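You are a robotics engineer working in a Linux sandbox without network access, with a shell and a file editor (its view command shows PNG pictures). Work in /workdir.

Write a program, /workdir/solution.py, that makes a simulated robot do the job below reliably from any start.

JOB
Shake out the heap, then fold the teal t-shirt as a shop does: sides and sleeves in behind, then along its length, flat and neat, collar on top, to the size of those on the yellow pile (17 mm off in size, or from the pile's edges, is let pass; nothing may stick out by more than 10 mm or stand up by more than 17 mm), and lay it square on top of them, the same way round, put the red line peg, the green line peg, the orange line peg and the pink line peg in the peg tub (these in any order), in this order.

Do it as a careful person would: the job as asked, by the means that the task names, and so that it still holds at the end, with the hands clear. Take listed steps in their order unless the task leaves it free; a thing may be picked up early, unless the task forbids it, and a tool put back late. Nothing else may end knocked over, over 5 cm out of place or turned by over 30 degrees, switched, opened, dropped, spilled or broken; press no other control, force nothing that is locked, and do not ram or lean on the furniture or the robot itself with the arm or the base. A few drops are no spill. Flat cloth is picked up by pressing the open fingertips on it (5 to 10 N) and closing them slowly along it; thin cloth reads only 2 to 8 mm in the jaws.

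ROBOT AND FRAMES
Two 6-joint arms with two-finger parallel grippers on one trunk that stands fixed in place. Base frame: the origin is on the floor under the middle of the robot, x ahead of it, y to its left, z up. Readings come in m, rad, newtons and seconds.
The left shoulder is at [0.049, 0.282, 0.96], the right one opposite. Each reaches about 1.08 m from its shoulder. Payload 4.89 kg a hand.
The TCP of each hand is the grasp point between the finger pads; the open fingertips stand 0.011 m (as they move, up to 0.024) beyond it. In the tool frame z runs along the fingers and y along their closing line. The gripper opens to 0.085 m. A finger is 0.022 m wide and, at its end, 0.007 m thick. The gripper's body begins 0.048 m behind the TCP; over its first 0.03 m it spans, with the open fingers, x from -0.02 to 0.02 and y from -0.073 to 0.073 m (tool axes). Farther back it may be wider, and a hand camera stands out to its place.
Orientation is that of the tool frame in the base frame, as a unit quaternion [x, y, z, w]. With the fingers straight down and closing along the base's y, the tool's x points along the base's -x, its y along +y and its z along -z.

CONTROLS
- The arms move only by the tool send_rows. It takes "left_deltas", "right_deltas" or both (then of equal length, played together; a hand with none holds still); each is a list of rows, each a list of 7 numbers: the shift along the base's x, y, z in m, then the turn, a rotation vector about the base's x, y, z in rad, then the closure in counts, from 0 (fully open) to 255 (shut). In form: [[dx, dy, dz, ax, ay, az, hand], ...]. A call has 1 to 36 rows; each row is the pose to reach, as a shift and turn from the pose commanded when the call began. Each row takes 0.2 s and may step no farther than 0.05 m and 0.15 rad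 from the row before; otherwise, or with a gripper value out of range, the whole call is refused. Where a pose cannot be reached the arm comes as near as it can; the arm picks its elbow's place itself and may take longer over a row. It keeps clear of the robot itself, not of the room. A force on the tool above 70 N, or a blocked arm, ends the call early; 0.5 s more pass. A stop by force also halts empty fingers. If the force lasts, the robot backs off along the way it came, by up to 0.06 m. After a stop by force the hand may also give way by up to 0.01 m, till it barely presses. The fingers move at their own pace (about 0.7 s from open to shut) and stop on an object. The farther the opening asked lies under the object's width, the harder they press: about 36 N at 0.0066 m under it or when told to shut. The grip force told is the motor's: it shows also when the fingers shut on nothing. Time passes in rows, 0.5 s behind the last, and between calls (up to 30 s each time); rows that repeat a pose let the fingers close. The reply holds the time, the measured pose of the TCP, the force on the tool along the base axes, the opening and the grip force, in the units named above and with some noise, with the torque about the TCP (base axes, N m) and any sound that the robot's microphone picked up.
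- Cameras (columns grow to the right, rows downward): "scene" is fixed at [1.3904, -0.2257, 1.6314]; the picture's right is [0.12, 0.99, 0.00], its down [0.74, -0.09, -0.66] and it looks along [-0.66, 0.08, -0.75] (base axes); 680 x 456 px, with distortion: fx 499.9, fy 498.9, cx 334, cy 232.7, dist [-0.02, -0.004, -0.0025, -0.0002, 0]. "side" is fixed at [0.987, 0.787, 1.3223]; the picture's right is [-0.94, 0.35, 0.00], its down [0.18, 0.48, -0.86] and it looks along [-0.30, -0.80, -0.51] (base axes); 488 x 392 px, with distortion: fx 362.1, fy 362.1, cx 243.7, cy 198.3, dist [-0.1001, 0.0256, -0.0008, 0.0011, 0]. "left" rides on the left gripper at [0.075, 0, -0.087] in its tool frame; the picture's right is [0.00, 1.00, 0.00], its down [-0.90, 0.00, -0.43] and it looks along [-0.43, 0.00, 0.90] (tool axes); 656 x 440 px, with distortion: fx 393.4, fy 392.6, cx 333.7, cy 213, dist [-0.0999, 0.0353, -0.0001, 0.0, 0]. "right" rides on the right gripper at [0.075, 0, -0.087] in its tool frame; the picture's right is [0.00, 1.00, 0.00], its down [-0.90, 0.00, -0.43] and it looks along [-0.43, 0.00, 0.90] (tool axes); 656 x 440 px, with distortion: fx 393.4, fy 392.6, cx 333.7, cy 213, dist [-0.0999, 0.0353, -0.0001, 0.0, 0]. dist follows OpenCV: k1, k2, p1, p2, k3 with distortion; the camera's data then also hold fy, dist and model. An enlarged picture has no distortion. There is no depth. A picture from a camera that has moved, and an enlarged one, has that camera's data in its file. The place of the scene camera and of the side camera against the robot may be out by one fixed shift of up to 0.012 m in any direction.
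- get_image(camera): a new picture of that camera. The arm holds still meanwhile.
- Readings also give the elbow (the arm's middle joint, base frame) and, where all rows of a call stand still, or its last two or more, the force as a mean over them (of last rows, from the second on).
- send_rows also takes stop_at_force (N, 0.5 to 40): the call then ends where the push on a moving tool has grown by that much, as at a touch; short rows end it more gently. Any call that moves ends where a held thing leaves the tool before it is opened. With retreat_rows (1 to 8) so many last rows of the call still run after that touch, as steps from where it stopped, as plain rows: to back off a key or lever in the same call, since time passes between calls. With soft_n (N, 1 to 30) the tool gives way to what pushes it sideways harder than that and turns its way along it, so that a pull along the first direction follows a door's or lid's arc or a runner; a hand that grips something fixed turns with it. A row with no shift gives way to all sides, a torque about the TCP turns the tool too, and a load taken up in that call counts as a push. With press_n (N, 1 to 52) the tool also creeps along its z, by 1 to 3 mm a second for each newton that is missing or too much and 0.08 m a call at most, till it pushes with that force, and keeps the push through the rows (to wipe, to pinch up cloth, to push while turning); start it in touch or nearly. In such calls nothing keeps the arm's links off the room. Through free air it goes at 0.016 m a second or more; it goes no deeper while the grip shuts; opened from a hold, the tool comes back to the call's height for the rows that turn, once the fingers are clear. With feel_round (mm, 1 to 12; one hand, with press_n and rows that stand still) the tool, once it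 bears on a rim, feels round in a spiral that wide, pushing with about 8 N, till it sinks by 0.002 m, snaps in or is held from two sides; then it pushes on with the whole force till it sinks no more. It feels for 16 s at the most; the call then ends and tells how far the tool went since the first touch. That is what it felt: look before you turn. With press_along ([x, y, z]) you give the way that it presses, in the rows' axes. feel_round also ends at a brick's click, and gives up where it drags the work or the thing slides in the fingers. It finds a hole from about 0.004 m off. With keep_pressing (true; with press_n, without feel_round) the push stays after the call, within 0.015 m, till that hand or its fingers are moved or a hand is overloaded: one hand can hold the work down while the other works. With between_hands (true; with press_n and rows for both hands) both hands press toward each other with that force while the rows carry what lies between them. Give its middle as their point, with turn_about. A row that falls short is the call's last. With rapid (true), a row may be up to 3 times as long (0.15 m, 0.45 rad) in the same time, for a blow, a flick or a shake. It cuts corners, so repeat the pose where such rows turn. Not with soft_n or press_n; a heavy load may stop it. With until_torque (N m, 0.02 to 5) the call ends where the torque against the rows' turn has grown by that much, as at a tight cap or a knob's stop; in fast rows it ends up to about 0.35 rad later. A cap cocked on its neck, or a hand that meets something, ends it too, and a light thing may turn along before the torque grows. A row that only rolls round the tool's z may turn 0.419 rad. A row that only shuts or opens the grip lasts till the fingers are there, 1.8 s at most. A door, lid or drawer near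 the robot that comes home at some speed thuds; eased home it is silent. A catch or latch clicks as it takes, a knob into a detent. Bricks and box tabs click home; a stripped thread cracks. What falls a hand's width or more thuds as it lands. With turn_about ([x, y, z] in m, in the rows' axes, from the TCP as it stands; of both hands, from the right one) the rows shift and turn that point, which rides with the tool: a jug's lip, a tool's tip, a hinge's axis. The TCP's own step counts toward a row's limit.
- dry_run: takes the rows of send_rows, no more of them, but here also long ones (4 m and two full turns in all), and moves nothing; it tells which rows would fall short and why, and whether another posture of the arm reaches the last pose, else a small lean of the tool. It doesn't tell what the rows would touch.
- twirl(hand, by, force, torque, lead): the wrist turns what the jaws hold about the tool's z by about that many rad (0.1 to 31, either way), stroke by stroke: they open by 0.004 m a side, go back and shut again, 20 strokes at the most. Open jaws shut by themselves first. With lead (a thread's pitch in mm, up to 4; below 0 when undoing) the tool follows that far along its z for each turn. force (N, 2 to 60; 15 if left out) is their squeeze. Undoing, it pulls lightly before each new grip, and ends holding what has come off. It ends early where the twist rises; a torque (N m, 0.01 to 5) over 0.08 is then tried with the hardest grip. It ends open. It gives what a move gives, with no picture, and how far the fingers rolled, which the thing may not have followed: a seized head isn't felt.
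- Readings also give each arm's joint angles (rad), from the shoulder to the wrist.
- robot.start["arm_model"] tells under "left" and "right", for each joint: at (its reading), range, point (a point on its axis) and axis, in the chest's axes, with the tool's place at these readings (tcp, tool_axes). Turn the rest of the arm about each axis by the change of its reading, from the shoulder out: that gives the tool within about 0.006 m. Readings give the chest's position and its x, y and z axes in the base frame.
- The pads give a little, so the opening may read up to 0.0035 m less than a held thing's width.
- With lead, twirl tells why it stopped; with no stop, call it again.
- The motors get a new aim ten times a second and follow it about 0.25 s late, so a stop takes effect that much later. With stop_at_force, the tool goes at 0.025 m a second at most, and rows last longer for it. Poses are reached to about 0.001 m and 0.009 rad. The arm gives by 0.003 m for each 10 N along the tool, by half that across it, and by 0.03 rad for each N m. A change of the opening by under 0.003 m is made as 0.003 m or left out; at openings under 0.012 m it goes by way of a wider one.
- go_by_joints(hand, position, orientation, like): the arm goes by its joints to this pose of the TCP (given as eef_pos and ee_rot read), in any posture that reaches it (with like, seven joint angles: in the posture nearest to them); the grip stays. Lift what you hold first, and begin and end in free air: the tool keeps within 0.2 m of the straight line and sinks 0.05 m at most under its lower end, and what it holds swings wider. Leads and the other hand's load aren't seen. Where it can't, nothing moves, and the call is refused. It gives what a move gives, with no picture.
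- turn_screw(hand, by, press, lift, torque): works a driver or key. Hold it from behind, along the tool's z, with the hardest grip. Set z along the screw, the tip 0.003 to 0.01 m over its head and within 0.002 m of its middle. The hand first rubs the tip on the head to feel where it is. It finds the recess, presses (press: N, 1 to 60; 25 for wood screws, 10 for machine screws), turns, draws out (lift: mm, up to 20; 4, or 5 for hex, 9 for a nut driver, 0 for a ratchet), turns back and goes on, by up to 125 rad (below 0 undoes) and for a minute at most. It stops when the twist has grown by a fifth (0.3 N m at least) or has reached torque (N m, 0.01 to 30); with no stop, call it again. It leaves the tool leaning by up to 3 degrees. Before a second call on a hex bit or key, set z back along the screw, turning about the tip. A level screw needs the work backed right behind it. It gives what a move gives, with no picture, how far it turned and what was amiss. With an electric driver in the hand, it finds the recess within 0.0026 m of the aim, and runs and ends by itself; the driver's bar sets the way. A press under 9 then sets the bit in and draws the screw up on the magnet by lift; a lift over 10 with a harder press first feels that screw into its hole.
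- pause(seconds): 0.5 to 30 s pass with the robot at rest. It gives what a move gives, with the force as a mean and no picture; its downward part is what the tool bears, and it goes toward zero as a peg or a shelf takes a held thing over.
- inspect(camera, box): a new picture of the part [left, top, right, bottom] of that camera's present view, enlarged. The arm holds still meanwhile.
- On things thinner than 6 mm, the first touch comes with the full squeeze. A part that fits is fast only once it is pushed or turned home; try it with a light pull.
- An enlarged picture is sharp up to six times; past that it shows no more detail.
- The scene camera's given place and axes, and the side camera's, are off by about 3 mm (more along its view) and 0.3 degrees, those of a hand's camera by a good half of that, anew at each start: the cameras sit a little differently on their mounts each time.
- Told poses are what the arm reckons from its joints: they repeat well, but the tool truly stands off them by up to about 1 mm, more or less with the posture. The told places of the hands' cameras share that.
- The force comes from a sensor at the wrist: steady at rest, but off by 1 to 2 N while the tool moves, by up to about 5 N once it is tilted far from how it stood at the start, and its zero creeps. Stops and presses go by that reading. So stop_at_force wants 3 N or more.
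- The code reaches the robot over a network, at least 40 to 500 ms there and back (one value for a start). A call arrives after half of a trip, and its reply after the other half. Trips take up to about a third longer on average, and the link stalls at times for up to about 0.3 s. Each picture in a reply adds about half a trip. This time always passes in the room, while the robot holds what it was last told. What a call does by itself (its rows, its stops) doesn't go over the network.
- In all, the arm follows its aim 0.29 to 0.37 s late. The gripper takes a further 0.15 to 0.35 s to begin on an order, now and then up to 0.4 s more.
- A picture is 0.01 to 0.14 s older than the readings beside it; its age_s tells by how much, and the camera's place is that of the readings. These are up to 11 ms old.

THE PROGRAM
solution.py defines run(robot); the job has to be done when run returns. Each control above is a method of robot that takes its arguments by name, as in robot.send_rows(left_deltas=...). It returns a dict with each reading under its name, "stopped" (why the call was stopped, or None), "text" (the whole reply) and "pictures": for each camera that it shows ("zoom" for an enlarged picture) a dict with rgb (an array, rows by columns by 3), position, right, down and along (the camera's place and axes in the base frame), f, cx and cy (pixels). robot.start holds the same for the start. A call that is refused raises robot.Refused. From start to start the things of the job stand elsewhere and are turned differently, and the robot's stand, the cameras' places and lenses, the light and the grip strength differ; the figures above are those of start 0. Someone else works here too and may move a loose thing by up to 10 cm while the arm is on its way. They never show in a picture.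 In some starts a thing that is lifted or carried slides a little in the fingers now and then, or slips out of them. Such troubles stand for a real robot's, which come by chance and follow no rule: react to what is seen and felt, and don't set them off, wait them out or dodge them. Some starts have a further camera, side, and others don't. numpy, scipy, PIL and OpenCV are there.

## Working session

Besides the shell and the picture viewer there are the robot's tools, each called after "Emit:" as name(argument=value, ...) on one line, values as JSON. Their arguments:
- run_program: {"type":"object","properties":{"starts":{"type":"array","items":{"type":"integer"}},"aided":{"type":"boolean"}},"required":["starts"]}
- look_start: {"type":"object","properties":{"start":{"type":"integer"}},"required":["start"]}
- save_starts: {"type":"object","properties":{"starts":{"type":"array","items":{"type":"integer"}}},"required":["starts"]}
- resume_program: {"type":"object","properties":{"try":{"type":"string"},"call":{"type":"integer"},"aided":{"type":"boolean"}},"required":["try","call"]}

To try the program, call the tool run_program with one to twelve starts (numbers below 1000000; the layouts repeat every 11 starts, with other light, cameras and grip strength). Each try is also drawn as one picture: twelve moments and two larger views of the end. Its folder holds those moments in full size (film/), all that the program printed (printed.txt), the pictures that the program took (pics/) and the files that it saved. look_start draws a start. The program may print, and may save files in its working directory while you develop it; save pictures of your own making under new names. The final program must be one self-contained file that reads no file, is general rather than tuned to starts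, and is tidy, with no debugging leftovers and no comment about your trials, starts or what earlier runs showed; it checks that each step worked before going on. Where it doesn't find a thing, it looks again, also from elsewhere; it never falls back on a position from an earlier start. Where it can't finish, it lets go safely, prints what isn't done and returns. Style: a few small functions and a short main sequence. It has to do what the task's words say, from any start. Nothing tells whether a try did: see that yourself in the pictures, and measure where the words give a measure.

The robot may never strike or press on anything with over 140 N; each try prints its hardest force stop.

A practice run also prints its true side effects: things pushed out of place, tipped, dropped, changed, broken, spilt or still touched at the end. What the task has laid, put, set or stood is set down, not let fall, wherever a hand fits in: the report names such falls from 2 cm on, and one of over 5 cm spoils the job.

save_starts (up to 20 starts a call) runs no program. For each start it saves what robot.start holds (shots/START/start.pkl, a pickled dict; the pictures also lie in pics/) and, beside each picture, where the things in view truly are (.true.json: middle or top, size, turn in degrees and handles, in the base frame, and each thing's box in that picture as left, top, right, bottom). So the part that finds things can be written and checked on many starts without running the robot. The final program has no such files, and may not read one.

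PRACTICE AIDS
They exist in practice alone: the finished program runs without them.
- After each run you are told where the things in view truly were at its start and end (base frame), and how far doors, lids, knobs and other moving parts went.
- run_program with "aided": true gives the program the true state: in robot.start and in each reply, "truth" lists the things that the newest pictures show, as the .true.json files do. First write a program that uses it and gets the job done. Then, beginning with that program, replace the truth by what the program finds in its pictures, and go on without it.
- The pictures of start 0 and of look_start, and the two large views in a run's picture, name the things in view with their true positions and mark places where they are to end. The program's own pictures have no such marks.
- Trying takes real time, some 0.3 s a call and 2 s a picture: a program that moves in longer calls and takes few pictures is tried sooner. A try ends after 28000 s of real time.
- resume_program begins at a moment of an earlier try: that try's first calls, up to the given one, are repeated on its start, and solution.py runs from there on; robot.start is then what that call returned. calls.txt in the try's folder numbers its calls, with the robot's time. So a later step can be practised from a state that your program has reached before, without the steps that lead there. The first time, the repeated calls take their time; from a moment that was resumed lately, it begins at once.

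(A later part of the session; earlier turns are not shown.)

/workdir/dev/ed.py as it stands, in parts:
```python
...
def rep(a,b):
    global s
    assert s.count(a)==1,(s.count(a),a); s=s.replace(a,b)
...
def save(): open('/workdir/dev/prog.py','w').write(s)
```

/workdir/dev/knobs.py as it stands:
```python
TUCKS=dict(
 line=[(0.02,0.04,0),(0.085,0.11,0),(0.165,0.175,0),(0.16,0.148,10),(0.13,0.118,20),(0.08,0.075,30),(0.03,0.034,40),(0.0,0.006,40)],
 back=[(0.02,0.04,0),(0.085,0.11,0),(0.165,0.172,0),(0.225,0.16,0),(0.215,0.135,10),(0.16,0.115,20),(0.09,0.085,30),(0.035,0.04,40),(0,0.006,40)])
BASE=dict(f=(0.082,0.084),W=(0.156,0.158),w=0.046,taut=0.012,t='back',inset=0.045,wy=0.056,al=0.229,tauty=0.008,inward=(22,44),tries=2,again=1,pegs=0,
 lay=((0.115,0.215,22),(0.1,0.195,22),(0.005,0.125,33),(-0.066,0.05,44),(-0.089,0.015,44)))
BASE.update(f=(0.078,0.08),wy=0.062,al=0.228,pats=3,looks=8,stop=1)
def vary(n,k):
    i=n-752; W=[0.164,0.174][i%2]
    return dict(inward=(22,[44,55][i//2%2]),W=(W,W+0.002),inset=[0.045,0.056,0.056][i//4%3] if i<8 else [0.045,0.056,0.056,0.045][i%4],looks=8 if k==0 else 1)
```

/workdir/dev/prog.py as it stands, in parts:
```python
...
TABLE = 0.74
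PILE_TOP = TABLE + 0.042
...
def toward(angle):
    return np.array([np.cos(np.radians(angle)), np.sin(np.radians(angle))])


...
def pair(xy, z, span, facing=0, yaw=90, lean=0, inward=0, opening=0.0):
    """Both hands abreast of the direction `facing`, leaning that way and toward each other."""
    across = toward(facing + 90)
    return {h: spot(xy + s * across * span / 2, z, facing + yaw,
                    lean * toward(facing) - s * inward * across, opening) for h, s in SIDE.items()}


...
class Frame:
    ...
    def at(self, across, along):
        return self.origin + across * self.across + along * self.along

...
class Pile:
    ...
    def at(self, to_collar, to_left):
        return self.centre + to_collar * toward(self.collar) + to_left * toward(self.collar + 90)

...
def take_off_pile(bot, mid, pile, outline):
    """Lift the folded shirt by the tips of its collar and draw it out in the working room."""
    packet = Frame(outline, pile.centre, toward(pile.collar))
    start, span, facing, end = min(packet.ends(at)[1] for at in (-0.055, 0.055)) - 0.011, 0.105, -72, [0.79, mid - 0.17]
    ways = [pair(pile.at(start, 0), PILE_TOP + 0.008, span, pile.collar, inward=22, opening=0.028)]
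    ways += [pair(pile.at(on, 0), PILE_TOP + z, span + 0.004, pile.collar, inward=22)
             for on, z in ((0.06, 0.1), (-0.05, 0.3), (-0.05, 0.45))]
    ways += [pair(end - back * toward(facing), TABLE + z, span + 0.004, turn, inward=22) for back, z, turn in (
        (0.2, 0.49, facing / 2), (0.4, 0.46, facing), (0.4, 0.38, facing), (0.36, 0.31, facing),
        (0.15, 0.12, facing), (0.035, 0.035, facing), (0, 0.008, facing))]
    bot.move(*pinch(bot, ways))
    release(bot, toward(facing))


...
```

```bash
cd /workdir; cat dev/ed.py; cat dev/ends.py; cat dev/flow.py; cat dev/sim.py
```

```text
s=open('/workdir/dev/prog.py').read()
def rep(a,b):
    global s
    assert s.count(a)==1,(s.count(a),a); s=s.replace(a,b)
def block(first,nxt,new):
    global s
    i=s.index(first); j=s.index(nxt,i); s=s[:i]+new+s[j:]
def save(): open('/workdir/dev/prog.py','w').write(s)
"""end pictures, stereo heights and edges of runs: python3 ends.py 013"""
import sys,glob,ast,json,re,os; sys.path.insert(0,'/workdir/dev')
from geo import *; from mont import *; from stereo import heights
import prog as P
PILES={0:(.718,-.517,-5),1:(.746,-.199,3),2:(.72,-.287,-12),3:(.726,-.279,-13),4:(.70,-.21,4),5:(.699,-.179,-6),6:(.706,-.416,8),7:(.72,-.38,6),8:(.702,-.345,4),9:(.717,-.303,25),10:(.691,-.411,1)}
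def turned(p,G,a):
    c,s=np.cos(np.radians(a)),np.sin(np.radians(a)); R=np.array([[c,s,0],[-s,c,0],[0,0,1]]); q=dict(p); q['position']=R@(p['position']-[*G,0])
    for k in('right','down','along'): q[k]=R@p[k]
    return q
BOX=(-0.15,0.15,-0.135,0.135); res=0.0012
def tealmask(im):
    l=np.log(cv2.GaussianBlur(im.astype(np.float32),(0,0),1)+8); m=((l[...,2]-l[...,1])<-0.12).astype(np.uint8)*(im.sum(2)>60); m=cv2.morphologyEx(m.astype(np.uint8),cv2.MORPH_OPEN,np.ones((3,3),np.uint8))
    c=max(cv2.findContours(m,0,1)[0],key=cv2.contourArea); return cv2.drawContours(m*0,[c],0,1,-1)
def one(a,b,G,az):
    a,b=turned(load(a),G,az),turned(load(b),G,az); H,q=heights(a,b,BOX,np.arange(0.775,0.85,0.0015),res,6)
    im=ortho(a,0.795,*BOX,res); m=tealmask(im)&tealmask(ortho(b,0.795,*BOX,res))
    V=cv2.applyColorMap(np.clip((H-0.782)/0.05*255,0,255).astype(np.uint8),cv2.COLORMAP_TURBO); V[m==0]=0
    k=cv2.erode(m,np.ones((13,13),np.uint8))>0; r,c=np.nonzero(m); x=BOX[1]-r*res; y=BOX[3]-c*res
    px=lambda u,v:(int((BOX[3]-v)/res),int((BOX[1]-u)/res)); cv2.rectangle(im,px(0.1145,0.0945),px(-0.1145,-0.0945),(255,255,255),1)
    wid=[round(np.ptp(y[abs(x-(x.min()+u))<0.003])*1e3) if (abs(x-(x.min()+u))<0.003).any() else 0 for u in(0.02,0.08,0.14,0.19)]
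    return im,V,'%.0fx%.0f far%+.0f near%+.0f left%+.0f right%+.0f w%s h%s'%(np.ptp(y)*1e3,np.ptp(x)*1e3,x.max()*1e3-114.5,-x.min()*1e3-114.5,y.max()*1e3-94.5,-y.min()*1e3-94.5,wid,np.percentile((H[k]-0.782)*1e3,[50,90,98]).round())
if __name__=='__main__':
  A=[];L=[]
  for D in sorted(sum([glob.glob(f'/workdir/runs/{a}*') for a in sys.argv[1:]],[])):
    n=int(D.split('start')[-1]); T=open(D+'/log.txt').read().splitlines()
    ps=sorted(glob.glob(D+'/pics/*right.png'))[-sum(l.startswith('pic right') for l in T):]
    for m,e in enumerate([i for i,l in enumerate(T) if l.startswith('VIEWS')]):
        last=lambda tag:[l for l in T[:e] if l.startswith(tag)][-1]
        *G,az=PILES[n%11] if n%11 else map(float,T[e].split()[1:4]); G=np.array(G); k=sum(l.startswith('pic right') for l in T[:e])
        im,V,txt=one(ps[k],ps[k+1],G,az); S=[t for t in ast.literal_eval([l for l in T[e:] if l.startswith("pic right")][0].split(' ',2)[2]) if 'teal' in t['name']]
        own=[l for l in T[e:] if l.startswith('END')][0][4:].replace('right far left near','').replace('.','').replace('  ',' ')
        if 'v' in os.environ: print('     own',own)
        print(f'{n}.{m}',txt.replace(',','').replace('.',''),'top',S and round((S[0]['top_z']-0.782)*1e3),re.sub(r"[{}':,]|0\.0?",'',last('VARY')[5:]),'strip',last('STRIP')[7:30].replace(',',''),'Y',re.sub(r'0\.00?|[][,]','',last('PINCH 0 0.005')[14:]))
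        A.append(np.vstack([im,V[20:-20:2,:]])); L.append(f'{n}.{m}')
  mont(A,6 if len(A)<13 else 8,'/workdir/v/a.png',1,L)
"""step summary of runs: python3 flow.py 021"""
import sys,glob,re,ast
for D in sorted(sum([glob.glob(f'/workdir/runs/{a}*') for a in sys.argv[1:]],[])):
    out=D[-3:]
    for l in open(D+'/log.txt'):
        n=[float(v) for v in re.findall(r'-?\d+\.?\d*(?:e-?\d+)?',l[4:])] if l[:3] in('FIT','PIN','END') else 0
        if l.startswith('VARY'): out+=' ||'
        elif l.startswith('FIT '): out+=' %s%d/%d'%('U' if 'True' in l else 'D',n[0]*1e3,n[1]*1e3)
        elif l.startswith('TIP'): out+=' tip'+l.split()[-1]
        elif l.startswith('OPEN'): out+=' open'
        elif l.startswith('FIT2'): out+=' H'
        elif l.startswith('STRIP'): out+=' S'
        elif l.startswith('END'): out+=' E'
        elif l.startswith('PINCH') and n[0]>0: out+=' re'
        elif l.startswith('TROUBLE'): out+=' X(%s)'%l[8:30].strip()
        elif l.startswith('Trace'): out+=' CRASH'
    print(out)
"""kinematic stand-in that draws flat pictures of a layout; catches slips in the code and reach problems"""
import sys,json,glob,os,time; sys.path[:0]=['/workdir/dev']
import numpy as np, cv2
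from scipy.spatial.transform import Rotation as Rot
from geo import project
import prog,aid,lib,knobs
from prog import toward,SHIRT
RGB={'red':(200,50,45),'green':(50,130,60),'orange':(220,110,40),'pink':(220,120,160)}
def rect(c,a,l,w): u,v=toward(a),toward(a+90); return np.array([c+u*l/2*i+v*w/2*j for i,j in((1,1),(1,-1),(-1,-1),(-1,1))])
class Sim:
    class Refused(Exception): pass
    def __init__(s,n,script=None):
        th=json.load(open(f'/workdir/shots/{n%11}/pics/000_scene.true.json'))['things']; g=lambda k:[t for t in th if k in t['name']]
        s.S={'t':0.0,'stopped':None,'left_eef_pos':[0.5,0.25,1.05],'right_eef_pos':[0.52,-0.2,1.03]}
        for h in('left','right'): s.S.update({h+'_ee_rot':[0,1,0,0],h+'_width':0.085,h+'_contact_force':[0,0,0]})
        s.start=dict(s.S); s.pegs={t['name'].split()[0]:[np.array(t['centre'][:2]),t['yaw']+90] for t in g('line peg')}; s.held=None
        y=g('yellow'); s.pile=(np.array(y[0]['centre'][:2]),y[0]['yaw']+90) if y else (np.array([0.718,-0.517]),-5)
        t=g('tub')[0]; s.tub=np.array(t.get('top',t.get('centre'))[:2])
        K=np.array(g('teal')[0]['own_corners'])[:,:2]; c=np.array(g('teal')[0]['centre'][:2]); s.shirt=cv2.convexHull(np.float32([*K[2:],*rect(c,0,0.12,0.12)]))[:,0]; s.print=None; s.z=0.742
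        s.script=script or ['diag','flat','half','strip','packet','strip','down','diag','flat','half','strip','packet']; s.closed=set()
    def lay(s,what):
        mid=(s.S['left_eef_pos'][1]+s.S['right_eef_pos'][1])/2; P=SHIRT.copy(); f=aid.K['f'][0]+0.006; s.z=0.745
        o,a={'diag':((0.755,mid-0.195),62),'flat':((0.83,mid-0.19),108),'down':((0.88,mid-0.21),90),'half':((0.76,mid-0.19),105),'strip':((0.77,mid-0.19),105),'packet':(s.pile[0]+0.114*toward(s.pile[1]),s.pile[1]+180),'heap':((0.75,mid),0)}[what]
        if what in('half','strip'): P[:,0]=np.clip(P[:,0],-f,1 if what=='half' else f)
        if what=='down': P[:,0]=np.clip(P[:,0],-1,f)
        if what=='packet': P=np.clip(P,[-0.094,0],[0.094,0.228]); s.z=0.797
        if what=='heap': P=P*0.4
        a=toward(a); M=np.array([[a[1],-a[0]],a]); s.shirt=o+P@M; s.print=None if what in('down','heap') else o+rect(np.array([0,0.2]),0,0.09,0.025)@M
        if what=='diag': s.shirt-=np.outer(np.maximum(0,(s.shirt-[0.88,mid])@toward(18)),toward(18)); s.shirt[:,1]=np.maximum(s.shirt[:,1],mid-0.24)
    def send_rows(s,**k):
        lim=3 if k.get('rapid') else 1; s.S['stopped']=None; start=np.array(s.S['right_eef_pos'])
        for h in('left','right'):
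            r=k.get(h+'_deltas')
            if r is None: continue
            r=np.array(r); assert 1<=len(r)<=36; p=np.vstack([np.zeros(6),r[:,:6]]); R=Rot.from_rotvec(p[:,3:])
            assert np.linalg.norm(np.diff(p[:,:3],axis=0),axis=1).max()<=0.05*lim,'step'
            assert (R[1:]*R[:-1].inv()).magnitude().max()<=0.15*lim,'turn'
            assert r[:,6].min()>=0 and r[:,6].max()<=255
            P=s.S[h+'_eef_pos']+r[-1,:3]; s.S[h+'_eef_pos']=list(P); s.S[h+'_ee_rot']=list((R[-1]*Rot.from_quat(s.S[h+'_ee_rot'])).as_quat()); s.S[h+'_width']=max(0.006,0.085*(1-r[-1,6]/255)); n=len(r)
            if r[-1,6]==255 and h not in s.closed:
                s.closed.add(h); near=[c for c,v in s.pegs.items() if np.linalg.norm(v[0]-P[:2])<0.012]
                if near and h=='left' and 'press_n' not in k: s.held=near[0]
                elif h=='right': s.cloth=True
            if s.held and h=='left': s.pegs[s.held][0]=P[:2].copy(); s.S['left_width']=0.017
            if r[-1,6]<255 and h in s.closed:
                s.closed.discard(h)
                if h=='left': s.held=None
                if h=='right' and 'press_n' not in k and s.script: s.lay(s.script.pop(0))
        if s.closed=={'right'} and abs(s.S['right_eef_pos'][2]-0.865)<0.02 and not any(v for v in k if v.startswith('left')) and s.S['right_eef_pos'][0]<0.8:
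            y=s.S['right_eef_pos'][1]; s.shirt=np.array([(0.76,y),(0.85,y+0.2),(0.82,y+0.35),(0.7,y+0.3),(0.68,y+0.1)]); s.print=None; s.z=0.745
        if 'right_deltas' in k and 'left_deltas' not in k and not s.closed:
            for p in start+np.array(k['right_deltas'])[:,:3]:
                v=toward(s.pile[1]+90); e=(p[:2]-s.pile[0])@v
                if p[2]<0.775 and abs((p[:2]-s.pile[0])@toward(s.pile[1]))<0.05 and abs(e)<0.11: s.pile=(p[:2]-v*np.sign(e)*0.11,prog.wrap((Rot.from_quat(s.S['right_ee_rot'])*prog.DOWN.inv()).as_euler('ZXY',degrees=True)[0]-90,180))
        d=s.S['left_eef_pos'][1]-s.S['right_eef_pos'][1]; s.S['right_contact_force']=[0,5*(d>0.415),0]
        s.S['t']+=0.2*n+0.7; return dict(s.S)
    def get_image(s,camera):
        if camera=='scene': p=dict(position=np.array([1.39,-0.22,1.63]),right=np.array([0.12,0.99,0]),down=np.array([0.74,-0.09,-0.66]),along=np.array([-0.66,0.08,-0.75]),f=500,cx=334,cy=232)
        else:
            M=Rot.from_quat(s.S[camera+'_ee_rot']).as_matrix(); p=dict(position=s.S[camera+'_eef_pos']+M@[0.075,0,-0.087],right=M[:,1],down=M@[-0.903,0,-0.43],along=M@[-0.43,0,0.903],f=393,cx=333,cy=213)
        im=np.full((440,656,3),(200,156,106),np.uint8)
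        def poly(P,z,c):
            P=np.c_[P,np.full(len(P),z)]
            if ((P-p['position'])@p['along']).min()>0.03: cv2.fillPoly(im,[np.int32(project(p,P).round())],c)
        poly(rect(s.tub,90,0.13,0.11),0.775,(100,120,140)); poly(rect(*s.pile,0.229,0.189),0.778,(200,156,75)); poly(rect(s.pile[0]+0.05*toward(s.pile[1]),s.pile[1],0.004,0.08),0.782,(150,117,54))
        poly(s.shirt,s.z,(70,112,96))
        if s.print is not None: poly(s.print,s.z,RGB['red'])
        for c,(xy,a) in s.pegs.items():
            if c!=s.held: poly(rect(xy,a,0.06,0.02),0.754,RGB[c])
        s.S['t']+=0.3; return {**s.S,'pictures':{camera:{**p,'rgb':im}}}
if __name__=='__main__':
    for n in map(int,sys.argv[1:]):
        aid.startno=lambda:n; lib.log('=====',n); t=time.time(); sc=os.environ.get('SCRIPT'); f=Sim(n,sc and sc.split(',')); prog.run(f); lib.log('=====T',round(f.S['t']),round(time.time()-t),f.script,f.pile)
```

```bash
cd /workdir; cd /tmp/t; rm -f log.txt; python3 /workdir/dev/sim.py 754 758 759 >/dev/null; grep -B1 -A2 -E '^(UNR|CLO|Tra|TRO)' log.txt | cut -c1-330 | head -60
```

```text
PLAN 6663 {'left': '98/-22/-22 98/-33/-33 98/0/-55 98/-22/-33 98/-33/-22 98/-44/-33 54/-22/-22 18/-22/-22 18/0/-22 18/0/-22 18/-11/-22 18/-33/-22 18/-44/-22', 'right': '98/0/22 98/0/22 98/0/22 98/0/22 98/0/22 98/0/22 54/0/22 18/0/22 18/0/22 18/0/22 18/0/22 18/0/22 18/0/22'}
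UNREACH 0.016
UNREACH move 0.016
[t=176.4 dt=5.8 real=1.3] L [ 0.799 -0.35   0.799] [ 98.   0. -55.] w=0.0280 F=[0, 0, 0] R [ 0.814 -0.454  0.794] [98.  0. 22.] w=0.0280 F=[0, np.int64(0), 0] stop=None
[t=178.1 dt=1.7 real=0.0] L [ 0.799 -0.349  0.799] [ 98.   0. -55.] w=0.0060 F=[0, 0, 0] R [ 0.814 -0.453  0.794] [98.  0. 22.] w=0.0060 F=[0, np.int64(0), 0] stop=None
--
PLAN 8185 {'left': '91/-22/-22 91/-33/-33 91/0/-55 91/-22/-33 91/-22/-22 91/-44/-33 54/-22/-22 18/-11/-11 18/-11/-22 18/-11/-22 18/-22/-22 18/-33/-11 18/-44/-11', 'right': '91/0/22 91/0/22 91/0/22 91/0/22 91/0/22 91/0/22 54/0/22 18/0/22 18/0/22 18/0/22 18/0/22 18/0/22 18/0/22'}
UNREACH 0.028
UNREACH move 0.028
[t=196.8 dt=5.8 real=1.2] L [ 0.791 -0.357  0.799] [ 91.   0. -55.] w=0.0280 F=[0, 0, 0] R [ 0.793 -0.462  0.794] [91.  0. 22.] w=0.0280 F=[0, np.int64(0), 0] stop=None
[t=198.5 dt=1.7 real=0.0] L [ 0.791 -0.356  0.799] [ 91.   0. -55.] w=0.0060 F=[0, 0, 0] R [ 0.793 -0.46   0.794] [91.  0. 22.] w=0.0060 F=[0, np.int64(0), 0] stop=None
PINCH 0 0.002 [0.006, 0.006]
UNREACH move 0.013
[t=203.8 dt=5.3 real=0.0] L [0.753 0.014 1.23 ] [ 48. -20. -20.] w=0.0060 F=[0, 0, 0] R [ 0.683 -0.065  1.229] [48.  0. 22.] w=0.0060 F=[0, np.int64(0), 0] stop=None
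[t=208.9 dt=5.1 real=0.0] L [ 0.842 -0.23   0.752] [ 18. -44. -11.] w=0.0060 F=[0, 0, 0] R [ 0.738 -0.264  0.752] [18. -0. 22.] w=0.0060 F=[0, np.int64(0), 0] stop=None
--
PLAN 5431 {'left': '-165/0/22 -165/0/22 -165/0/22 -165/0/22 -165/22/22 -165/33/22 -144/22/33 -124/0/44 -103/0/44 -83/0/55 -83/22/55 -83/55/55 -83/55/55 -83/44/55 -83/33/55 -83/44/33 -83/44/33', 'right': '14/0/22 14/0/22 14/0/22 14/0/22 14/0/33 14/0/33 35/0/33 55/0/44 76/0/44 96/0/55 96/0/55 96/0/55 96/-22/55 96/-22/55 96/-22/55 
UNREACH 0.003
[t=147.6 dt=6.3 real=0.2] L [ 0.737 -0.016  0.743] [-165.    0.   22.] w=0.0620 F=[0, 0, 0] R [ 0.684 -0.031  0.743] [15.  0. 22.] w=0.0620 F=[0, np.int64(0), 0] stop=None
[t=149.3 dt=1.7 real=0.0] L [ 0.736 -0.017  0.743] [-165.    0.   22.] w=0.0060 F=[0, 0, 0] R [ 0.685 -0.03   0.743] [15.  0. 22.] w=0.0060 F=[0, np.int64(0), 0] stop=None
--
PLAN 7662 {'left': '-83/33/22 -83/33/33 -83/0/55 -83/22/33 -83/33/22 -83/44/33 -126/22/22 -162/11/11 -162/11/22 -162/11/22 -162/22/22 -162/33/11 -162/44/11', 'right': '96/0/22 96/0/22 96/0/22 96/0/22 96/0/22 96/0/22 54/0/22 18/0/22 18/0/22 18/0/22 18/0/22 18/0/22 18/0/22'}
UNREACH 0.021
UNREACH move 0.021
[t=193.0 dt=5.8 real=1.3] L [ 0.797 -0.356  0.799] [-83.  -0.  55.] w=0.0280 F=[0, 0, 0] R [ 0.81  -0.461  0.794] [97. -0. 22.] w=0.0280 F=[0, np.int64(0), 0] stop=None
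[t=194.7 dt=1.7 real=0.0] L [ 0.797 -0.358  0.799] [-83.  -0.  55.] w=0.0060 F=[0, 0, 0] R [ 0.81  -0.459  0.794] [97. -0. 22.] w=0.0060 F=[0, np.int64(0), 0] stop=None
PINCH 0 0.002 [0.006, 0.006]
UNREACH move 0.009
[t=200.0 dt=5.3 real=0.0] L [0.753 0.014 1.23 ] [-132.   20.   20.] w=0.0060 F=[0, 0, 0] R [ 0.683 -0.065  1.229] [48.  0. 22.] w=0.0060 F=[0, np.int64(0), 0] stop=None
[t=205.1 dt=5.1 real=0.0] L [ 0.842 -0.23   0.752] [-162.   44.   11.] w=0.0060 F=[0, 0, 0] R [ 0.738 -0.264  0.752] [18.  0. 22.] w=0.0060 F=[0, np.int64(0), 0] stop=None
```

```bash
cd /workdir; python3 - <<'E'
exec(open('dev/ed.py').read())
rep("""    ways = [pair(pile.at(start, 0), PILE_TOP + 0.008, span, pile.collar, inward=22, opening=0.028)]
    ways += [pair(pile.at(on, 0), PILE_TOP + z, span + 0.004, pile.collar, inward=22)
             for on, z in ((0.06, 0.1), (-0.05, 0.3), (-0.05, 0.45))]
    ways += [pair(end - back * toward(facing), TABLE + z, span + 0.004, turn, inward=22) for back, z, turn in (""",
"""    ways = [pair(pile.at(start, 0), PILE_TOP + 0.008, span, pile.collar, 115, inward=22, opening=0.028)]
    ways += [pair(pile.at(on, 0), PILE_TOP + z, span + 0.004, pile.collar, 115, inward=22)
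             for on, z in ((0.06, 0.1), (-0.05, 0.3), (-0.05, 0.45))]
    ways += [pair(end - back * toward(facing), TABLE + z, span + 0.004, turn, 115, inward=22) for back, z, turn in (""")
save()
E
cd /tmp/t; rm -f log.txt; python3 /workdir/dev/sim.py 752 753 754 755 756 757 758 759 760 761 762 >/dev/null;  grep -B1 -E '^(UNR|CLO|Tra|TRO|=====T)' log.txt | grep -v '^\[t' | cut -c1-300 | head -70
```

```text
FIT [0, 0, 0] True
=====T 214 7 ['down', 'diag', 'flat', 'half', 'strip', 'packet'] (array([ 0.7 , -0.21]), 4.0)
--
PLAN 4600 {'left': '46/0/0 46/0/0 46/0/0 46/0/0 63/0/0 90/-22/0 90/-55/0 90/-44/0 90/-33/0 90/-33/0 90/-44/0 90/-44/0', 'right': '46/0/0 46/0/0 46/0/0 46/0/0 63/-11/0 90/-44/0 90/-66/22 90/-66/22 90/-55/0 90/-44/0 90/-44/0 90/-44/0'}
UNREACH 0.005
--
FIT [0, 0, 0] True
=====T 236 7 ['down', 'diag', 'flat', 'half', 'strip', 'packet'] (array([ 0.699, -0.179]), -6.0)
--
FIT [0, 0, 0] True
=====T 197 6 ['down', 'diag', 'flat', 'half', 'strip', 'packet'] (array([ 0.706, -0.416]), 8.0)
--
FIT [0, 0, 0] True
=====T 216 7 ['down', 'diag', 'flat', 'half', 'strip', 'packet'] (array([ 0.72, -0.38]), 6.0)
--
FIT [0, 0, 0] True
=====T 218 7 ['down', 'diag', 'flat', 'half', 'strip', 'packet'] (array([ 0.702, -0.345]), 4.0)
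--
FIT [0, 0, 0] True
=====T 235 7 ['down', 'diag', 'flat', 'half', 'strip', 'packet'] (array([ 0.717, -0.303]), 25.0)
--
FIT [0, 0, 0] True
=====T 217 7 ['down', 'diag', 'flat', 'half', 'strip', 'packet'] (array([ 0.691, -0.411]), 1.0)
--
PLAN 5431 {'left': '-165/0/22 -165/0/22 -165/0/22 -165/0/22 -165/22/22 -165/33/22 -144/22/33 -124/0/44 -103/0/44 -83/0/55 -83/22/55 -83/55/55 -83/55/55 -83/44/55 -83/33/55 -83/44/33 -83/44/33', 'right': '14/0/22 14/0/22 14/0/22 14/0/22 14/0/33 14/0/33 35/0/33 55/0/44 76/0/44 96/0/55 96/0/55 96/0/55 
UNREACH 0.003
--
=====T 223 7 ['down', 'diag', 'flat', 'half', 'strip', 'packet'] (array([ 0.71816963, -0.51692642]), np.float64(-5.157223701477051))
--
FIT [0, 0, 0] True
=====T 233 7 ['down', 'diag', 'flat', 'half', 'strip', 'packet'] (array([ 0.746, -0.199]), 3.0)
--
FIT [0, 0, 0] True
=====T 237 7 ['down', 'diag', 'flat', 'half', 'strip', 'packet'] (array([ 0.72 , -0.287]), -12.0)
--
FIT [0, 0, 0] True
=====T 236 7 ['down', 'diag', 'flat', 'half', 'strip', 'packet'] (array([ 0.726, -0.279]), -13.0)
```

```bash
cd /workdir; sed -i 's/^BASE.update(f=(0.078,0.08),/BASE.update(pegs=1,f=(0.078,0.08),/' dev/knobs.py; cp dev/prog.py solution.py; cd /tmp/t; rm -f log.txt; python3 /workdir/dev/sim.py 752 759; grep -E '^(UNR|CLO|Tra|TRO|=====T)' log.txt
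```

```text
left out: []
left out: []
=====T 306 8 ['down', 'diag', 'flat', 'half', 'strip', 'packet'] (array([ 0.7 , -0.21]), 4.0)
UNREACH 0.003
=====T 315 8 ['down', 'diag', 'flat', 'half', 'strip', 'packet'] (array([ 0.71816963, -0.51692642]), np.float64(-5.157223701477051))
```

Emit:
run_program(starts=[752,753,754,755,756,757,758,759,760,761,762,763], aided=true)

```text
start 752: the program ran to its end; ended at 400 s after 191 calls; force stops 0; side effects: none; picture: runs/022_start752/film.png
truly, at the start (base frame, m): teal t-shirt middle [0.982, -0.281, 0.772], its own corners (two of the hem, then the upper outer ends) [[1.006, -0.357, 0.741], [0.98, -0.289, 0.741], [1.065, -0.209, 0.741], [0.921, -0.354, 0.741]], the middle of its top edge [0.983, -0.195, 0.745], 20% lying open; red line peg middle [0.779, 0.445, 0.756], turned -127.0 degrees; tub top [0.853, 0.556, 0.75], turned 173.0 degrees; green line peg middle [0.795, 0.302, 0.748], turned 169.0 degrees; orange line peg middle [0.676, 0.499, 0.753], turned 161.0 degrees; pink line peg middle [0.698, 0.407, 0.756], turned 13.0 degrees; cream laundry board middle [0.83, 0.45, 0.744], turned -90.0 degrees; peg tub middle [0.853, 0.558, 0.768], turned 173.0 degrees; folded yellow t-shirt middle [0.7, -0.21, 0.771], turned -86.0 degrees; folded yellow t-shirt middle [0.707, -0.215, 0.75], turned -89.0 degrees
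truly, at the end (base frame, m): teal t-shirt middle [0.743, 0.137, 0.75], its own corners (two of the hem, then the upper outer ends) [[0.746, 0.366, 0.747], [0.628, 0.296, 0.742], [0.649, 0.095, 0.745], [0.807, 0.135, 0.757]], the middle of its top edge [0.785, -0.065, 0.742], 58% lying open; red line peg middle [0.862, 0.577, 0.772], turned -92.0 degrees; tub top [0.853, 0.556, 0.75], turned 173.0 degrees; green line peg middle [0.834, 0.564, 0.757], turned 170.0 degrees; orange line peg middle [0.878, 0.558, 0.757], turned 171.0 degrees; pink line peg middle [0.852, 0.541, 0.775], turned 89.0 degrees
left out: []

start 753: the program ran to its end; ended at 399 s after 210 calls; force stops 0; side effects: none; picture: runs/022_start753/film.png
truly, at the start (base frame, m): teal t-shirt middle [0.988, -0.285, 0.772], its own corners (two of the hem, then the upper outer ends) [[0.991, -0.364, 0.741], [0.984, -0.292, 0.741], [1.087, -0.237, 0.741], [0.91, -0.339, 0.741]], the middle of its top edge [1.011, -0.201, 0.745], 21% lying open; red line peg middle [0.743, 0.583, 0.748], turned 4.0 degrees; tub top [0.862, 0.557, 0.75], turned -92.0 degrees; green line peg middle [0.79, 0.41, 0.756], turned 10.0 degrees; orange line peg middle [0.693, 0.575, 0.748], turned -176.0 degrees; pink line peg middle [0.707, 0.431, 0.756], turned -145.0 degrees; cream laundry board middle [0.83, 0.45, 0.744], turned -90.0 degrees; peg tub middle [0.862, 0.559, 0.768], turned -92.0 degrees; folded yellow t-shirt middle [0.699, -0.179, 0.771], turned -96.0 degrees; folded yellow t-shirt middle [0.704, -0.186, 0.75], turned -99.0 degrees
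truly, at the end (base frame, m): teal t-shirt middle [0.745, 0.171, 0.75], its own corners (two of the hem, then the upper outer ends) [[0.772, 0.375, 0.75], [0.645, 0.373, 0.742], [0.664, 0.119, 0.741], [0.768, 0.056, 0.743]], the middle of its top edge [0.761, -0.031, 0.742], 63% lying open; red line peg middle [0.888, 0.564, 0.773], turned 1.0 degrees; tub top [0.867, 0.56, 0.75], turned -89.0 degrees; green line peg middle [0.87, 0.585, 0.755], turned 92.0 degrees; orange line peg middle [0.851, 0.562, 0.773], turned 177.0 degrees; pink line peg middle [0.874, 0.541, 0.759], turned -94.0 degrees
left out: []

start 754: the program ran to its end; ended at 401 s after 174 calls; force stops 0; side effects: none; picture: runs/022_start754/film.png
truly, at the start (base frame, m): teal t-shirt middle [0.965, -0.367, 0.772], its own corners (two of the hem, then the upper outer ends) [[0.995, -0.441, 0.741], [0.964, -0.375, 0.741], [1.043, -0.289, 0.741], [0.91, -0.444, 0.741]], the middle of its top edge [0.96, -0.281, 0.745], 20% lying open; red line peg middle [0.857, 0.489, 0.748], turned 74.0 degrees; tub top [0.905, 0.35, 0.752], turned -90.0 degrees; green line peg middle [0.807, 0.325, 0.756], turned 175.0 degrees; orange line peg middle [0.743, 0.479, 0.748], turned 9.0 degrees; pink line peg middle [0.707, 0.3, 0.756], turned 1.0 degrees; cream laundry board middle [0.83, 0.35, 0.744], turned -90.0 degrees; peg tub middle [0.905, 0.35, 0.77], turned -90.0 degrees
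truly, at the end (base frame, m): teal t-shirt middle [0.738, 0.01, 0.75], its own corners (two of the hem, then the upper outer ends) [[0.765, 0.233, 0.742], [0.619, 0.198, 0.757], [0.605, -0.074, 0.741], [0.821, -0.048, 0.741]], the middle of its top edge [0.784, -0.18, 0.742], 61% lying open; red line peg middle [0.928, 0.351, 0.776], turned -178.0 degrees; tub top [0.905, 0.35, 0.752], turned -90.0 degrees; green line peg middle [0.892, 0.347, 0.776], turned 175.0 degrees; orange line peg middle [0.912, 0.331, 0.76], turned -95.0 degrees; pink line peg middle [0.906, 0.375, 0.76], turned 92.0 degrees
left out: []

start 755: the program ran to its end; ended at 387 s after 193 calls; force stops 0; side effects: none; picture: runs/022_start755/film.png
truly, at the start (base frame, m): teal t-shirt middle [1.012, -0.407, 0.772], its own corners (two of the hem, then the upper outer ends) [[1.028, -0.485, 0.741], [1.01, -0.415, 0.741], [1.103, -0.344, 0.741], [0.944, -0.473, 0.741]], the middle of its top edge [1.023, -0.321, 0.745], 21% lying open; red line peg middle [0.814, 0.381, 0.756], turned -156.0 degrees; tub top [0.93, 0.379, 0.752], turned -91.0 degrees; green line peg middle [0.763, 0.222, 0.748], turned -127.0 degrees; orange line peg middle [0.643, 0.384, 0.748], turned -91.0 degrees; pink line peg middle [0.753, 0.342, 0.756], turned -16.0 degrees; folded yellow t-shirt middle [0.72, -0.38, 0.771], turned -84.0 degrees; cream laundry board middle [0.855, 0.38, 0.744], turned -91.0 degrees; folded yellow t-shirt middle [0.726, -0.384, 0.75], turned -86.0 degrees; peg tub middle [0.93, 0.379, 0.77], turned -91.0 degrees
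truly, at the end (base frame, m): teal t-shirt middle [0.755, 0.011, 0.751], its own corners (two of the hem, then the upper outer ends) [[0.802, 0.204, 0.749], [0.673, 0.198, 0.743], [0.65, -0.022, 0.741], [0.848, -0.053, 0.749]], the middle of its top edge [0.757, -0.19, 0.742], 61% lying open; red line peg middle [0.954, 0.378, 0.776], turned 4.0 degrees; tub top [0.93, 0.379, 0.752], turned -91.0 degrees; green line peg middle [0.933, 0.356, 0.76], turned -86.0 degrees; orange line peg middle [0.936, 0.402, 0.76], turned -91.0 degrees; pink line peg middle [0.916, 0.376, 0.776], turned 2.0 degrees
left out: []

start 756: the program ran to its end; ended at 371 s after 188 calls; force stops 0; side effects: none; picture: runs/022_start756/film.png
truly, at the start (base frame, m): teal t-shirt middle [0.993, -0.476, 0.772], its own corners (two of the hem, then the upper outer ends) [[0.992, -0.556, 0.741], [0.989, -0.483, 0.741], [1.095, -0.434, 0.741], [0.912, -0.526, 0.741]], the middle of its top edge [1.021, -0.394, 0.745], 20% lying open; red line peg middle [0.746, 0.395, 0.753], turned 61.0 degrees; tub top [0.905, 0.3, 0.752], turned -90.0 degrees; green line peg middle [0.765, 0.127, 0.748], turned -71.0 degrees; orange line peg middle [0.652, 0.326, 0.748], turned -8.0 degrees; pink line peg middle [0.717, 0.278, 0.756], turned -116.0 degrees; folded yellow t-shirt middle [0.702, -0.345, 0.771], turned -86.0 degrees; folded yellow t-shirt middle [0.709, -0.35, 0.75], turned -88.0 degrees; cream laundry board middle [0.83, 0.3, 0.744], turned -90.0 degrees; peg tub middle [0.905, 0.3, 0.77], turned -90.0 degrees
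truly, at the end (base frame, m): teal t-shirt middle [0.748, -0.083, 0.759], its own corners (two of the hem, then the upper outer ends) [[0.641, -0.105, 0.742], [0.738, -0.208, 0.751], [0.765, -0.086, 0.741], [0.85, -0.006, 0.75]], the middle of its top edge [0.788, -0.195, 0.742], 30% lying open; red line peg middle [0.924, 0.303, 0.776], turned 0.0 degrees; tub top [0.905, 0.3, 0.752], turned -90.0 degrees; green line peg middle [0.911, 0.323, 0.76], turned -86.0 degrees; orange line peg middle [0.91, 0.277, 0.76], turned -93.0 degrees; pink line peg middle [0.892, 0.3, 0.776], turned -179.0 degrees
left out: []

start 757: the program ran to its end; ended at 448 s after 188 calls; force stops 0; side effects: none; picture: runs/022_start757/film.png
truly, at the start (base frame, m): teal t-shirt middle [0.951, -0.343, 0.772], its own corners (two of the hem, then the upper outer ends) [[0.97, -0.42, 0.741], [0.949, -0.35, 0.741], [1.04, -0.277, 0.741], [0.885, -0.41, 0.741]], the middle of its top edge [0.959, -0.256, 0.745], 21% lying open; red line peg middle [0.829, 0.361, 0.756], turned 171.0 degrees; tub top [0.93, 0.37, 0.752], turned -85.0 degrees; green line peg middle [0.773, 0.189, 0.748], turned -137.0 degrees; orange line peg middle [0.794, 0.439, 0.756], turned 175.0 degrees; pink line peg middle [0.717, 0.322, 0.756], turned -51.0 degrees; cream laundry board middle [0.855, 0.363, 0.744], turned -85.0 degrees; peg tub middle [0.93, 0.37, 0.77], turned -85.0 degrees; folded yellow t-shirt middle [0.717, -0.303, 0.771], turned -65.0 degrees; folded yellow t-shirt middle [0.725, -0.306, 0.75], turned -68.0 degrees
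truly, at the end (base frame, m): teal t-shirt middle [0.751, -0.004, 0.755], its own corners (two of the hem, then the upper outer ends) [[0.607, 0.044, 0.742], [0.766, -0.105, 0.742], [0.771, -0.008, 0.741], [0.849, 0.035, 0.741]], the middle of its top edge [0.771, -0.134, 0.742], 33% lying open; red line peg middle [0.948, 0.375, 0.776], turned 9.0 degrees; tub top [0.93, 0.37, 0.752], turned -85.0 degrees; green line peg middle [0.933, 0.391, 0.76], turned -89.0 degrees; orange line peg middle [0.913, 0.365, 0.776], turned 9.0 degrees; pink line peg middle [0.933, 0.347, 0.76], turned -89.0 degrees
left out: []

start 758: the program ran to its end; ended at 437 s after 190 calls; force stops 0; side effects: none; picture: runs/022_start758/film.png
truly, at the start (base frame, m): teal t-shirt middle [0.968, -0.463, 0.772], its own corners (two of the hem, then the upper outer ends) [[0.984, -0.541, 0.741], [0.966, -0.471, 0.741], [1.059, -0.4, 0.741], [0.9, -0.529, 0.741]], the middle of its top edge [0.979, -0.377, 0.745], 21% lying open; red line peg middle [0.79, 0.29, 0.756], turned -10.0 degrees; tub top [0.905, 0.25, 0.752], turned -90.0 degrees; green line peg middle [0.804, 0.104, 0.748], turned 61.0 degrees; orange line peg middle [0.705, 0.343, 0.753], turned 54.0 degrees; pink line peg middle [0.687, 0.195, 0.756], turned -58.0 degrees; cream laundry board middle [0.83, 0.25, 0.744], turned -90.0 degrees; folded yellow t-shirt middle [0.691, -0.411, 0.771], turned -89.0 degrees; folded yellow t-shirt middle [0.697, -0.417, 0.75], turned -91.0 degrees; peg tub middle [0.905, 0.25, 0.77], turned -90.0 degrees
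truly, at the end (base frame, m): teal t-shirt middle [0.743, -0.077, 0.75], its own corners (two of the hem, then the upper outer ends) [[0.73, 0.139, 0.743], [0.61, 0.072, 0.742], [0.613, -0.145, 0.747], [0.858, -0.129, 0.755]], the middle of its top edge [0.789, -0.269, 0.742], 58% lying open; red line peg middle [0.931, 0.253, 0.776], turned 179.0 degrees; tub top [0.906, 0.25, 0.752], turned -90.0 degrees; green line peg middle [0.909, 0.274, 0.76], turned 86.0 degrees; orange line peg middle [0.894, 0.255, 0.776], turned 4.0 degrees; pink line peg middle [0.911, 0.228, 0.76], turned -91.0 degrees
left out: []

start 759: the program ran to its end; ended at 436 s after 190 calls; force stops 0; side effects: none; picture: runs/022_start759/film.png
truly, at the start (base frame, m): teal t-shirt middle [0.958, -0.439, 0.772], its own corners (two of the hem, then the upper outer ends) [[0.941, -0.516, 0.741], [0.953, -0.444, 0.741], [1.066, -0.417, 0.741], [0.87, -0.471, 0.741]], the middle of its top edge [1.002, -0.364, 0.745], 21% lying open; red line peg middle [0.74, 0.374, 0.748], turned 36.0 degrees; tub top [0.905, 0.25, 0.752], turned -90.0 degrees; green line peg middle [0.788, 0.231, 0.756], turned -141.0 degrees; orange line peg middle [0.669, 0.309, 0.753], turned 90.0 degrees; pink line peg middle [0.728, 0.21, 0.756], turned -15.0 degrees; cream laundry board middle [0.83, 0.25, 0.744], turned -90.0 degrees
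truly, at the end (base frame, m): teal t-shirt middle [0.742, -0.07, 0.749], its own corners (two of the hem, then the upper outer ends) [[0.758, 0.126, 0.746], [0.654, 0.096, 0.742], [0.557, -0.168, 0.747], [0.869, -0.102, 0.752]], the middle of its top edge [0.783, -0.262, 0.742], 67% lying open; red line peg middle [0.888, 0.249, 0.776], turned 0.0 degrees; tub top [0.905, 0.25, 0.752], turned -90.0 degrees; green line peg middle [0.924, 0.249, 0.776], turned -176.0 degrees; orange line peg middle [0.905, 0.271, 0.76], turned 90.0 degrees; pink line peg middle [0.909, 0.225, 0.76], turned -86.0 degrees
left out: []

start 760: the program ran to its end; ended at 381 s after 189 calls; force stops 0; side effects: none; picture: runs/022_start760/film.png
truly, at the start (base frame, m): teal t-shirt middle [1.018, -0.317, 0.772], its own corners (two of the hem, then the upper outer ends) [[1.038, -0.394, 0.741], [1.016, -0.324, 0.741], [1.105, -0.249, 0.741], [0.954, -0.386, 0.741]], the middle of its top edge [1.024, -0.23, 0.745], 20% lying open; red line peg middle [0.79, 0.49, 0.756], turned -10.0 degrees; tub top [0.905, 0.45, 0.752], turned -90.0 degrees; green line peg middle [0.744, 0.275, 0.748], turned 145.0 degrees; orange line peg middle [0.727, 0.538, 0.754], turned 42.0 degrees; pink line peg middle [0.728, 0.41, 0.756], turned -15.0 degrees; cream laundry board middle [0.83, 0.45, 0.744], turned -90.0 degrees; folded yellow t-shirt middle [0.746, -0.199, 0.771], turned -87.0 degrees; folded yellow t-shirt middle [0.752, -0.204, 0.75], turned -89.0 degrees; peg tub middle [0.905, 0.45, 0.77], turned -90.0 degrees
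truly, at the end (base frame, m): teal t-shirt middle [0.743, 0.064, 0.758], its own corners (two of the hem, then the upper outer ends) [[0.608, 0.1, 0.742], [0.722, -0.027, 0.741], [0.758, 0.036, 0.741], [0.735, 0.047, 0.769]], the middle of its top edge [0.793, -0.05, 0.742], 29% lying open; red line peg middle [0.928, 0.447, 0.776], turned -5.0 degrees; tub top [0.905, 0.45, 0.752], turned -90.0 degrees; green line peg middle [0.91, 0.47, 0.76], turned 94.0 degrees; orange line peg middle [0.907, 0.426, 0.76], turned 90.0 degrees; pink line peg middle [0.892, 0.445, 0.776], turned 3.0 degrees
left out: []

start 761: the program ran to its end; ended at 386 s after 213 calls; force stops 0; side effects: none; picture: runs/022_start761/film.png
truly, at the start (base frame, m): teal t-shirt middle [1.022, -0.39, 0.772], its own corners (two of the hem, then the upper outer ends) [[1.033, -0.468, 0.741], [1.019, -0.397, 0.741], [1.117, -0.333, 0.741], [0.95, -0.45, 0.741]], the middle of its top edge [1.039, -0.304, 0.745], 20% lying open; red line peg middle [0.822, 0.401, 0.756], turned 86.0 degrees; tub top [0.937, 0.379, 0.752], turned -92.0 degrees; green line peg middle [0.758, 0.207, 0.748], turned 7.0 degrees; orange line peg middle [0.647, 0.364, 0.748], turned 156.0 degrees; pink line peg middle [0.759, 0.345, 0.756], turned -17.0 degrees; folded yellow t-shirt middle [0.72, -0.287, 0.771], turned -102.0 degrees; folded yellow t-shirt middle [0.724, -0.293, 0.75], turned -105.0 degrees
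truly, at the end (base frame, m): teal t-shirt middle [0.746, 0.222, 0.766], its own corners (two of the hem, then the upper outer ends) [[0.848, 0.211, 0.749], [0.798, 0.093, 0.742], [0.846, 0.219, 0.752], [0.779, 0.258, 0.791]], the middle of its top edge [0.729, 0.209, 0.79], 21% lying open; red line peg middle [0.96, 0.374, 0.776], turned 176.0 degrees; tub top [0.937, 0.379, 0.752], turned -92.0 degrees; green line peg middle [0.942, 0.401, 0.76], turned 94.0 degrees; orange line peg middle [0.941, 0.357, 0.76], turned 94.0 degrees; pink line peg middle [0.924, 0.381, 0.776], turned 4.0 degrees
Folding: stopped in row 3 (right hand): the held thing left the tool; the commanded pose is now the measured one
left out: []

start 762: the program ran to its end; ended at 368 s after 204 calls; force stops 0; side effects: none; picture: runs/022_start762/film.png
truly, at the start (base frame, m): teal t-shirt middle [0.959, -0.361, 0.772], its own corners (two of the hem, then the upper outer ends) [[0.984, -0.437, 0.741], [0.957, -0.369, 0.741], [1.042, -0.289, 0.741], [0.899, -0.434, 0.741]], the middle of its top edge [0.96, -0.275, 0.745], 20% lying open; red line peg middle [0.793, 0.418, 0.756], turned -10.0 degrees; tub top [0.908, 0.378, 0.752], turned -90.0 degrees; green line peg middle [0.798, 0.191, 0.748], turned 156.0 degrees; orange line peg middle [0.734, 0.474, 0.753], turned 23.0 degrees; pink line peg middle [0.722, 0.289, 0.754], turned -2.0 degrees; folded yellow t-shirt middle [0.726, -0.279, 0.771], turned -103.0 degrees; cream laundry board middle [0.833, 0.378, 0.744], turned -90.0 degrees; folded yellow t-shirt middle [0.731, -0.286, 0.75], turned -106.0 degrees; peg tub middle [0.908, 0.378, 0.77], turned -90.0 degrees
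truly, at the end (base frame, m): teal t-shirt middle [0.723, 0.075, 0.748], its own corners (two of the hem, then the upper outer ends) [[0.759, 0.323, 0.75], [0.532, 0.214, 0.739], [0.579, -0.056, 0.756], [0.907, 0.106, 0.746]], the middle of its top edge [0.784, -0.109, 0.742], 75% lying open; red line peg middle [0.927, 0.381, 0.776], turned -1.0 degrees; tub top [0.908, 0.378, 0.752], turned -90.0 degrees; green line peg middle [0.912, 0.399, 0.76], turned 87.0 degrees; orange line peg middle [0.891, 0.38, 0.776], turned -179.0 degrees; pink line peg middle [0.912, 0.355, 0.76], turned -86.0 degrees
left out: []

start 763: the program ran to its end; ended at 367 s after 193 calls; force stops 0; side effects: none; picture: runs/022_start763/film.png
truly, at the start (base frame, m): teal t-shirt middle [0.982, -0.281, 0.772], its own corners (two of the hem, then the upper outer ends) [[1.006, -0.357, 0.741], [0.98, -0.289, 0.741], [1.065, -0.209, 0.741], [0.921, -0.354, 0.741]], the middle of its top edge [0.983, -0.195, 0.745], 20% lying open; red line peg middle [0.779, 0.445, 0.756], turned -127.0 degrees; tub top [0.853, 0.556, 0.75], turned 173.0 degrees; green line peg middle [0.795, 0.302, 0.748], turned 169.0 degrees; orange line peg middle [0.676, 0.499, 0.753], turned 161.0 degrees; pink line peg middle [0.698, 0.407, 0.756], turned 13.0 degrees; folded yellow t-shirt middle [0.7, -0.21, 0.771], turned -86.0 degrees; folded yellow t-shirt middle [0.707, -0.215, 0.75], turned -89.0 degrees
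truly, at the end (base frame, m): teal t-shirt middle [0.757, 0.129, 0.751], its own corners (two of the hem, then the upper outer ends) [[0.766, 0.328, 0.744], [0.686, 0.314, 0.742], [0.689, 0.099, 0.744], [0.784, 0.007, 0.745]], the middle of its top edge [0.769, -0.056, 0.745], 56% lying open; red line peg middle [0.857, 0.577, 0.772], turned -100.0 degrees; tub top [0.853, 0.556, 0.75], turned 173.0 degrees; green line peg middle [0.832, 0.566, 0.757], turned 175.0 degrees; orange line peg middle [0.877, 0.556, 0.758], turned 171.0 degrees; pink line peg middle [0.852, 0.541, 0.775], turned 88.0 degrees
left out: []
```

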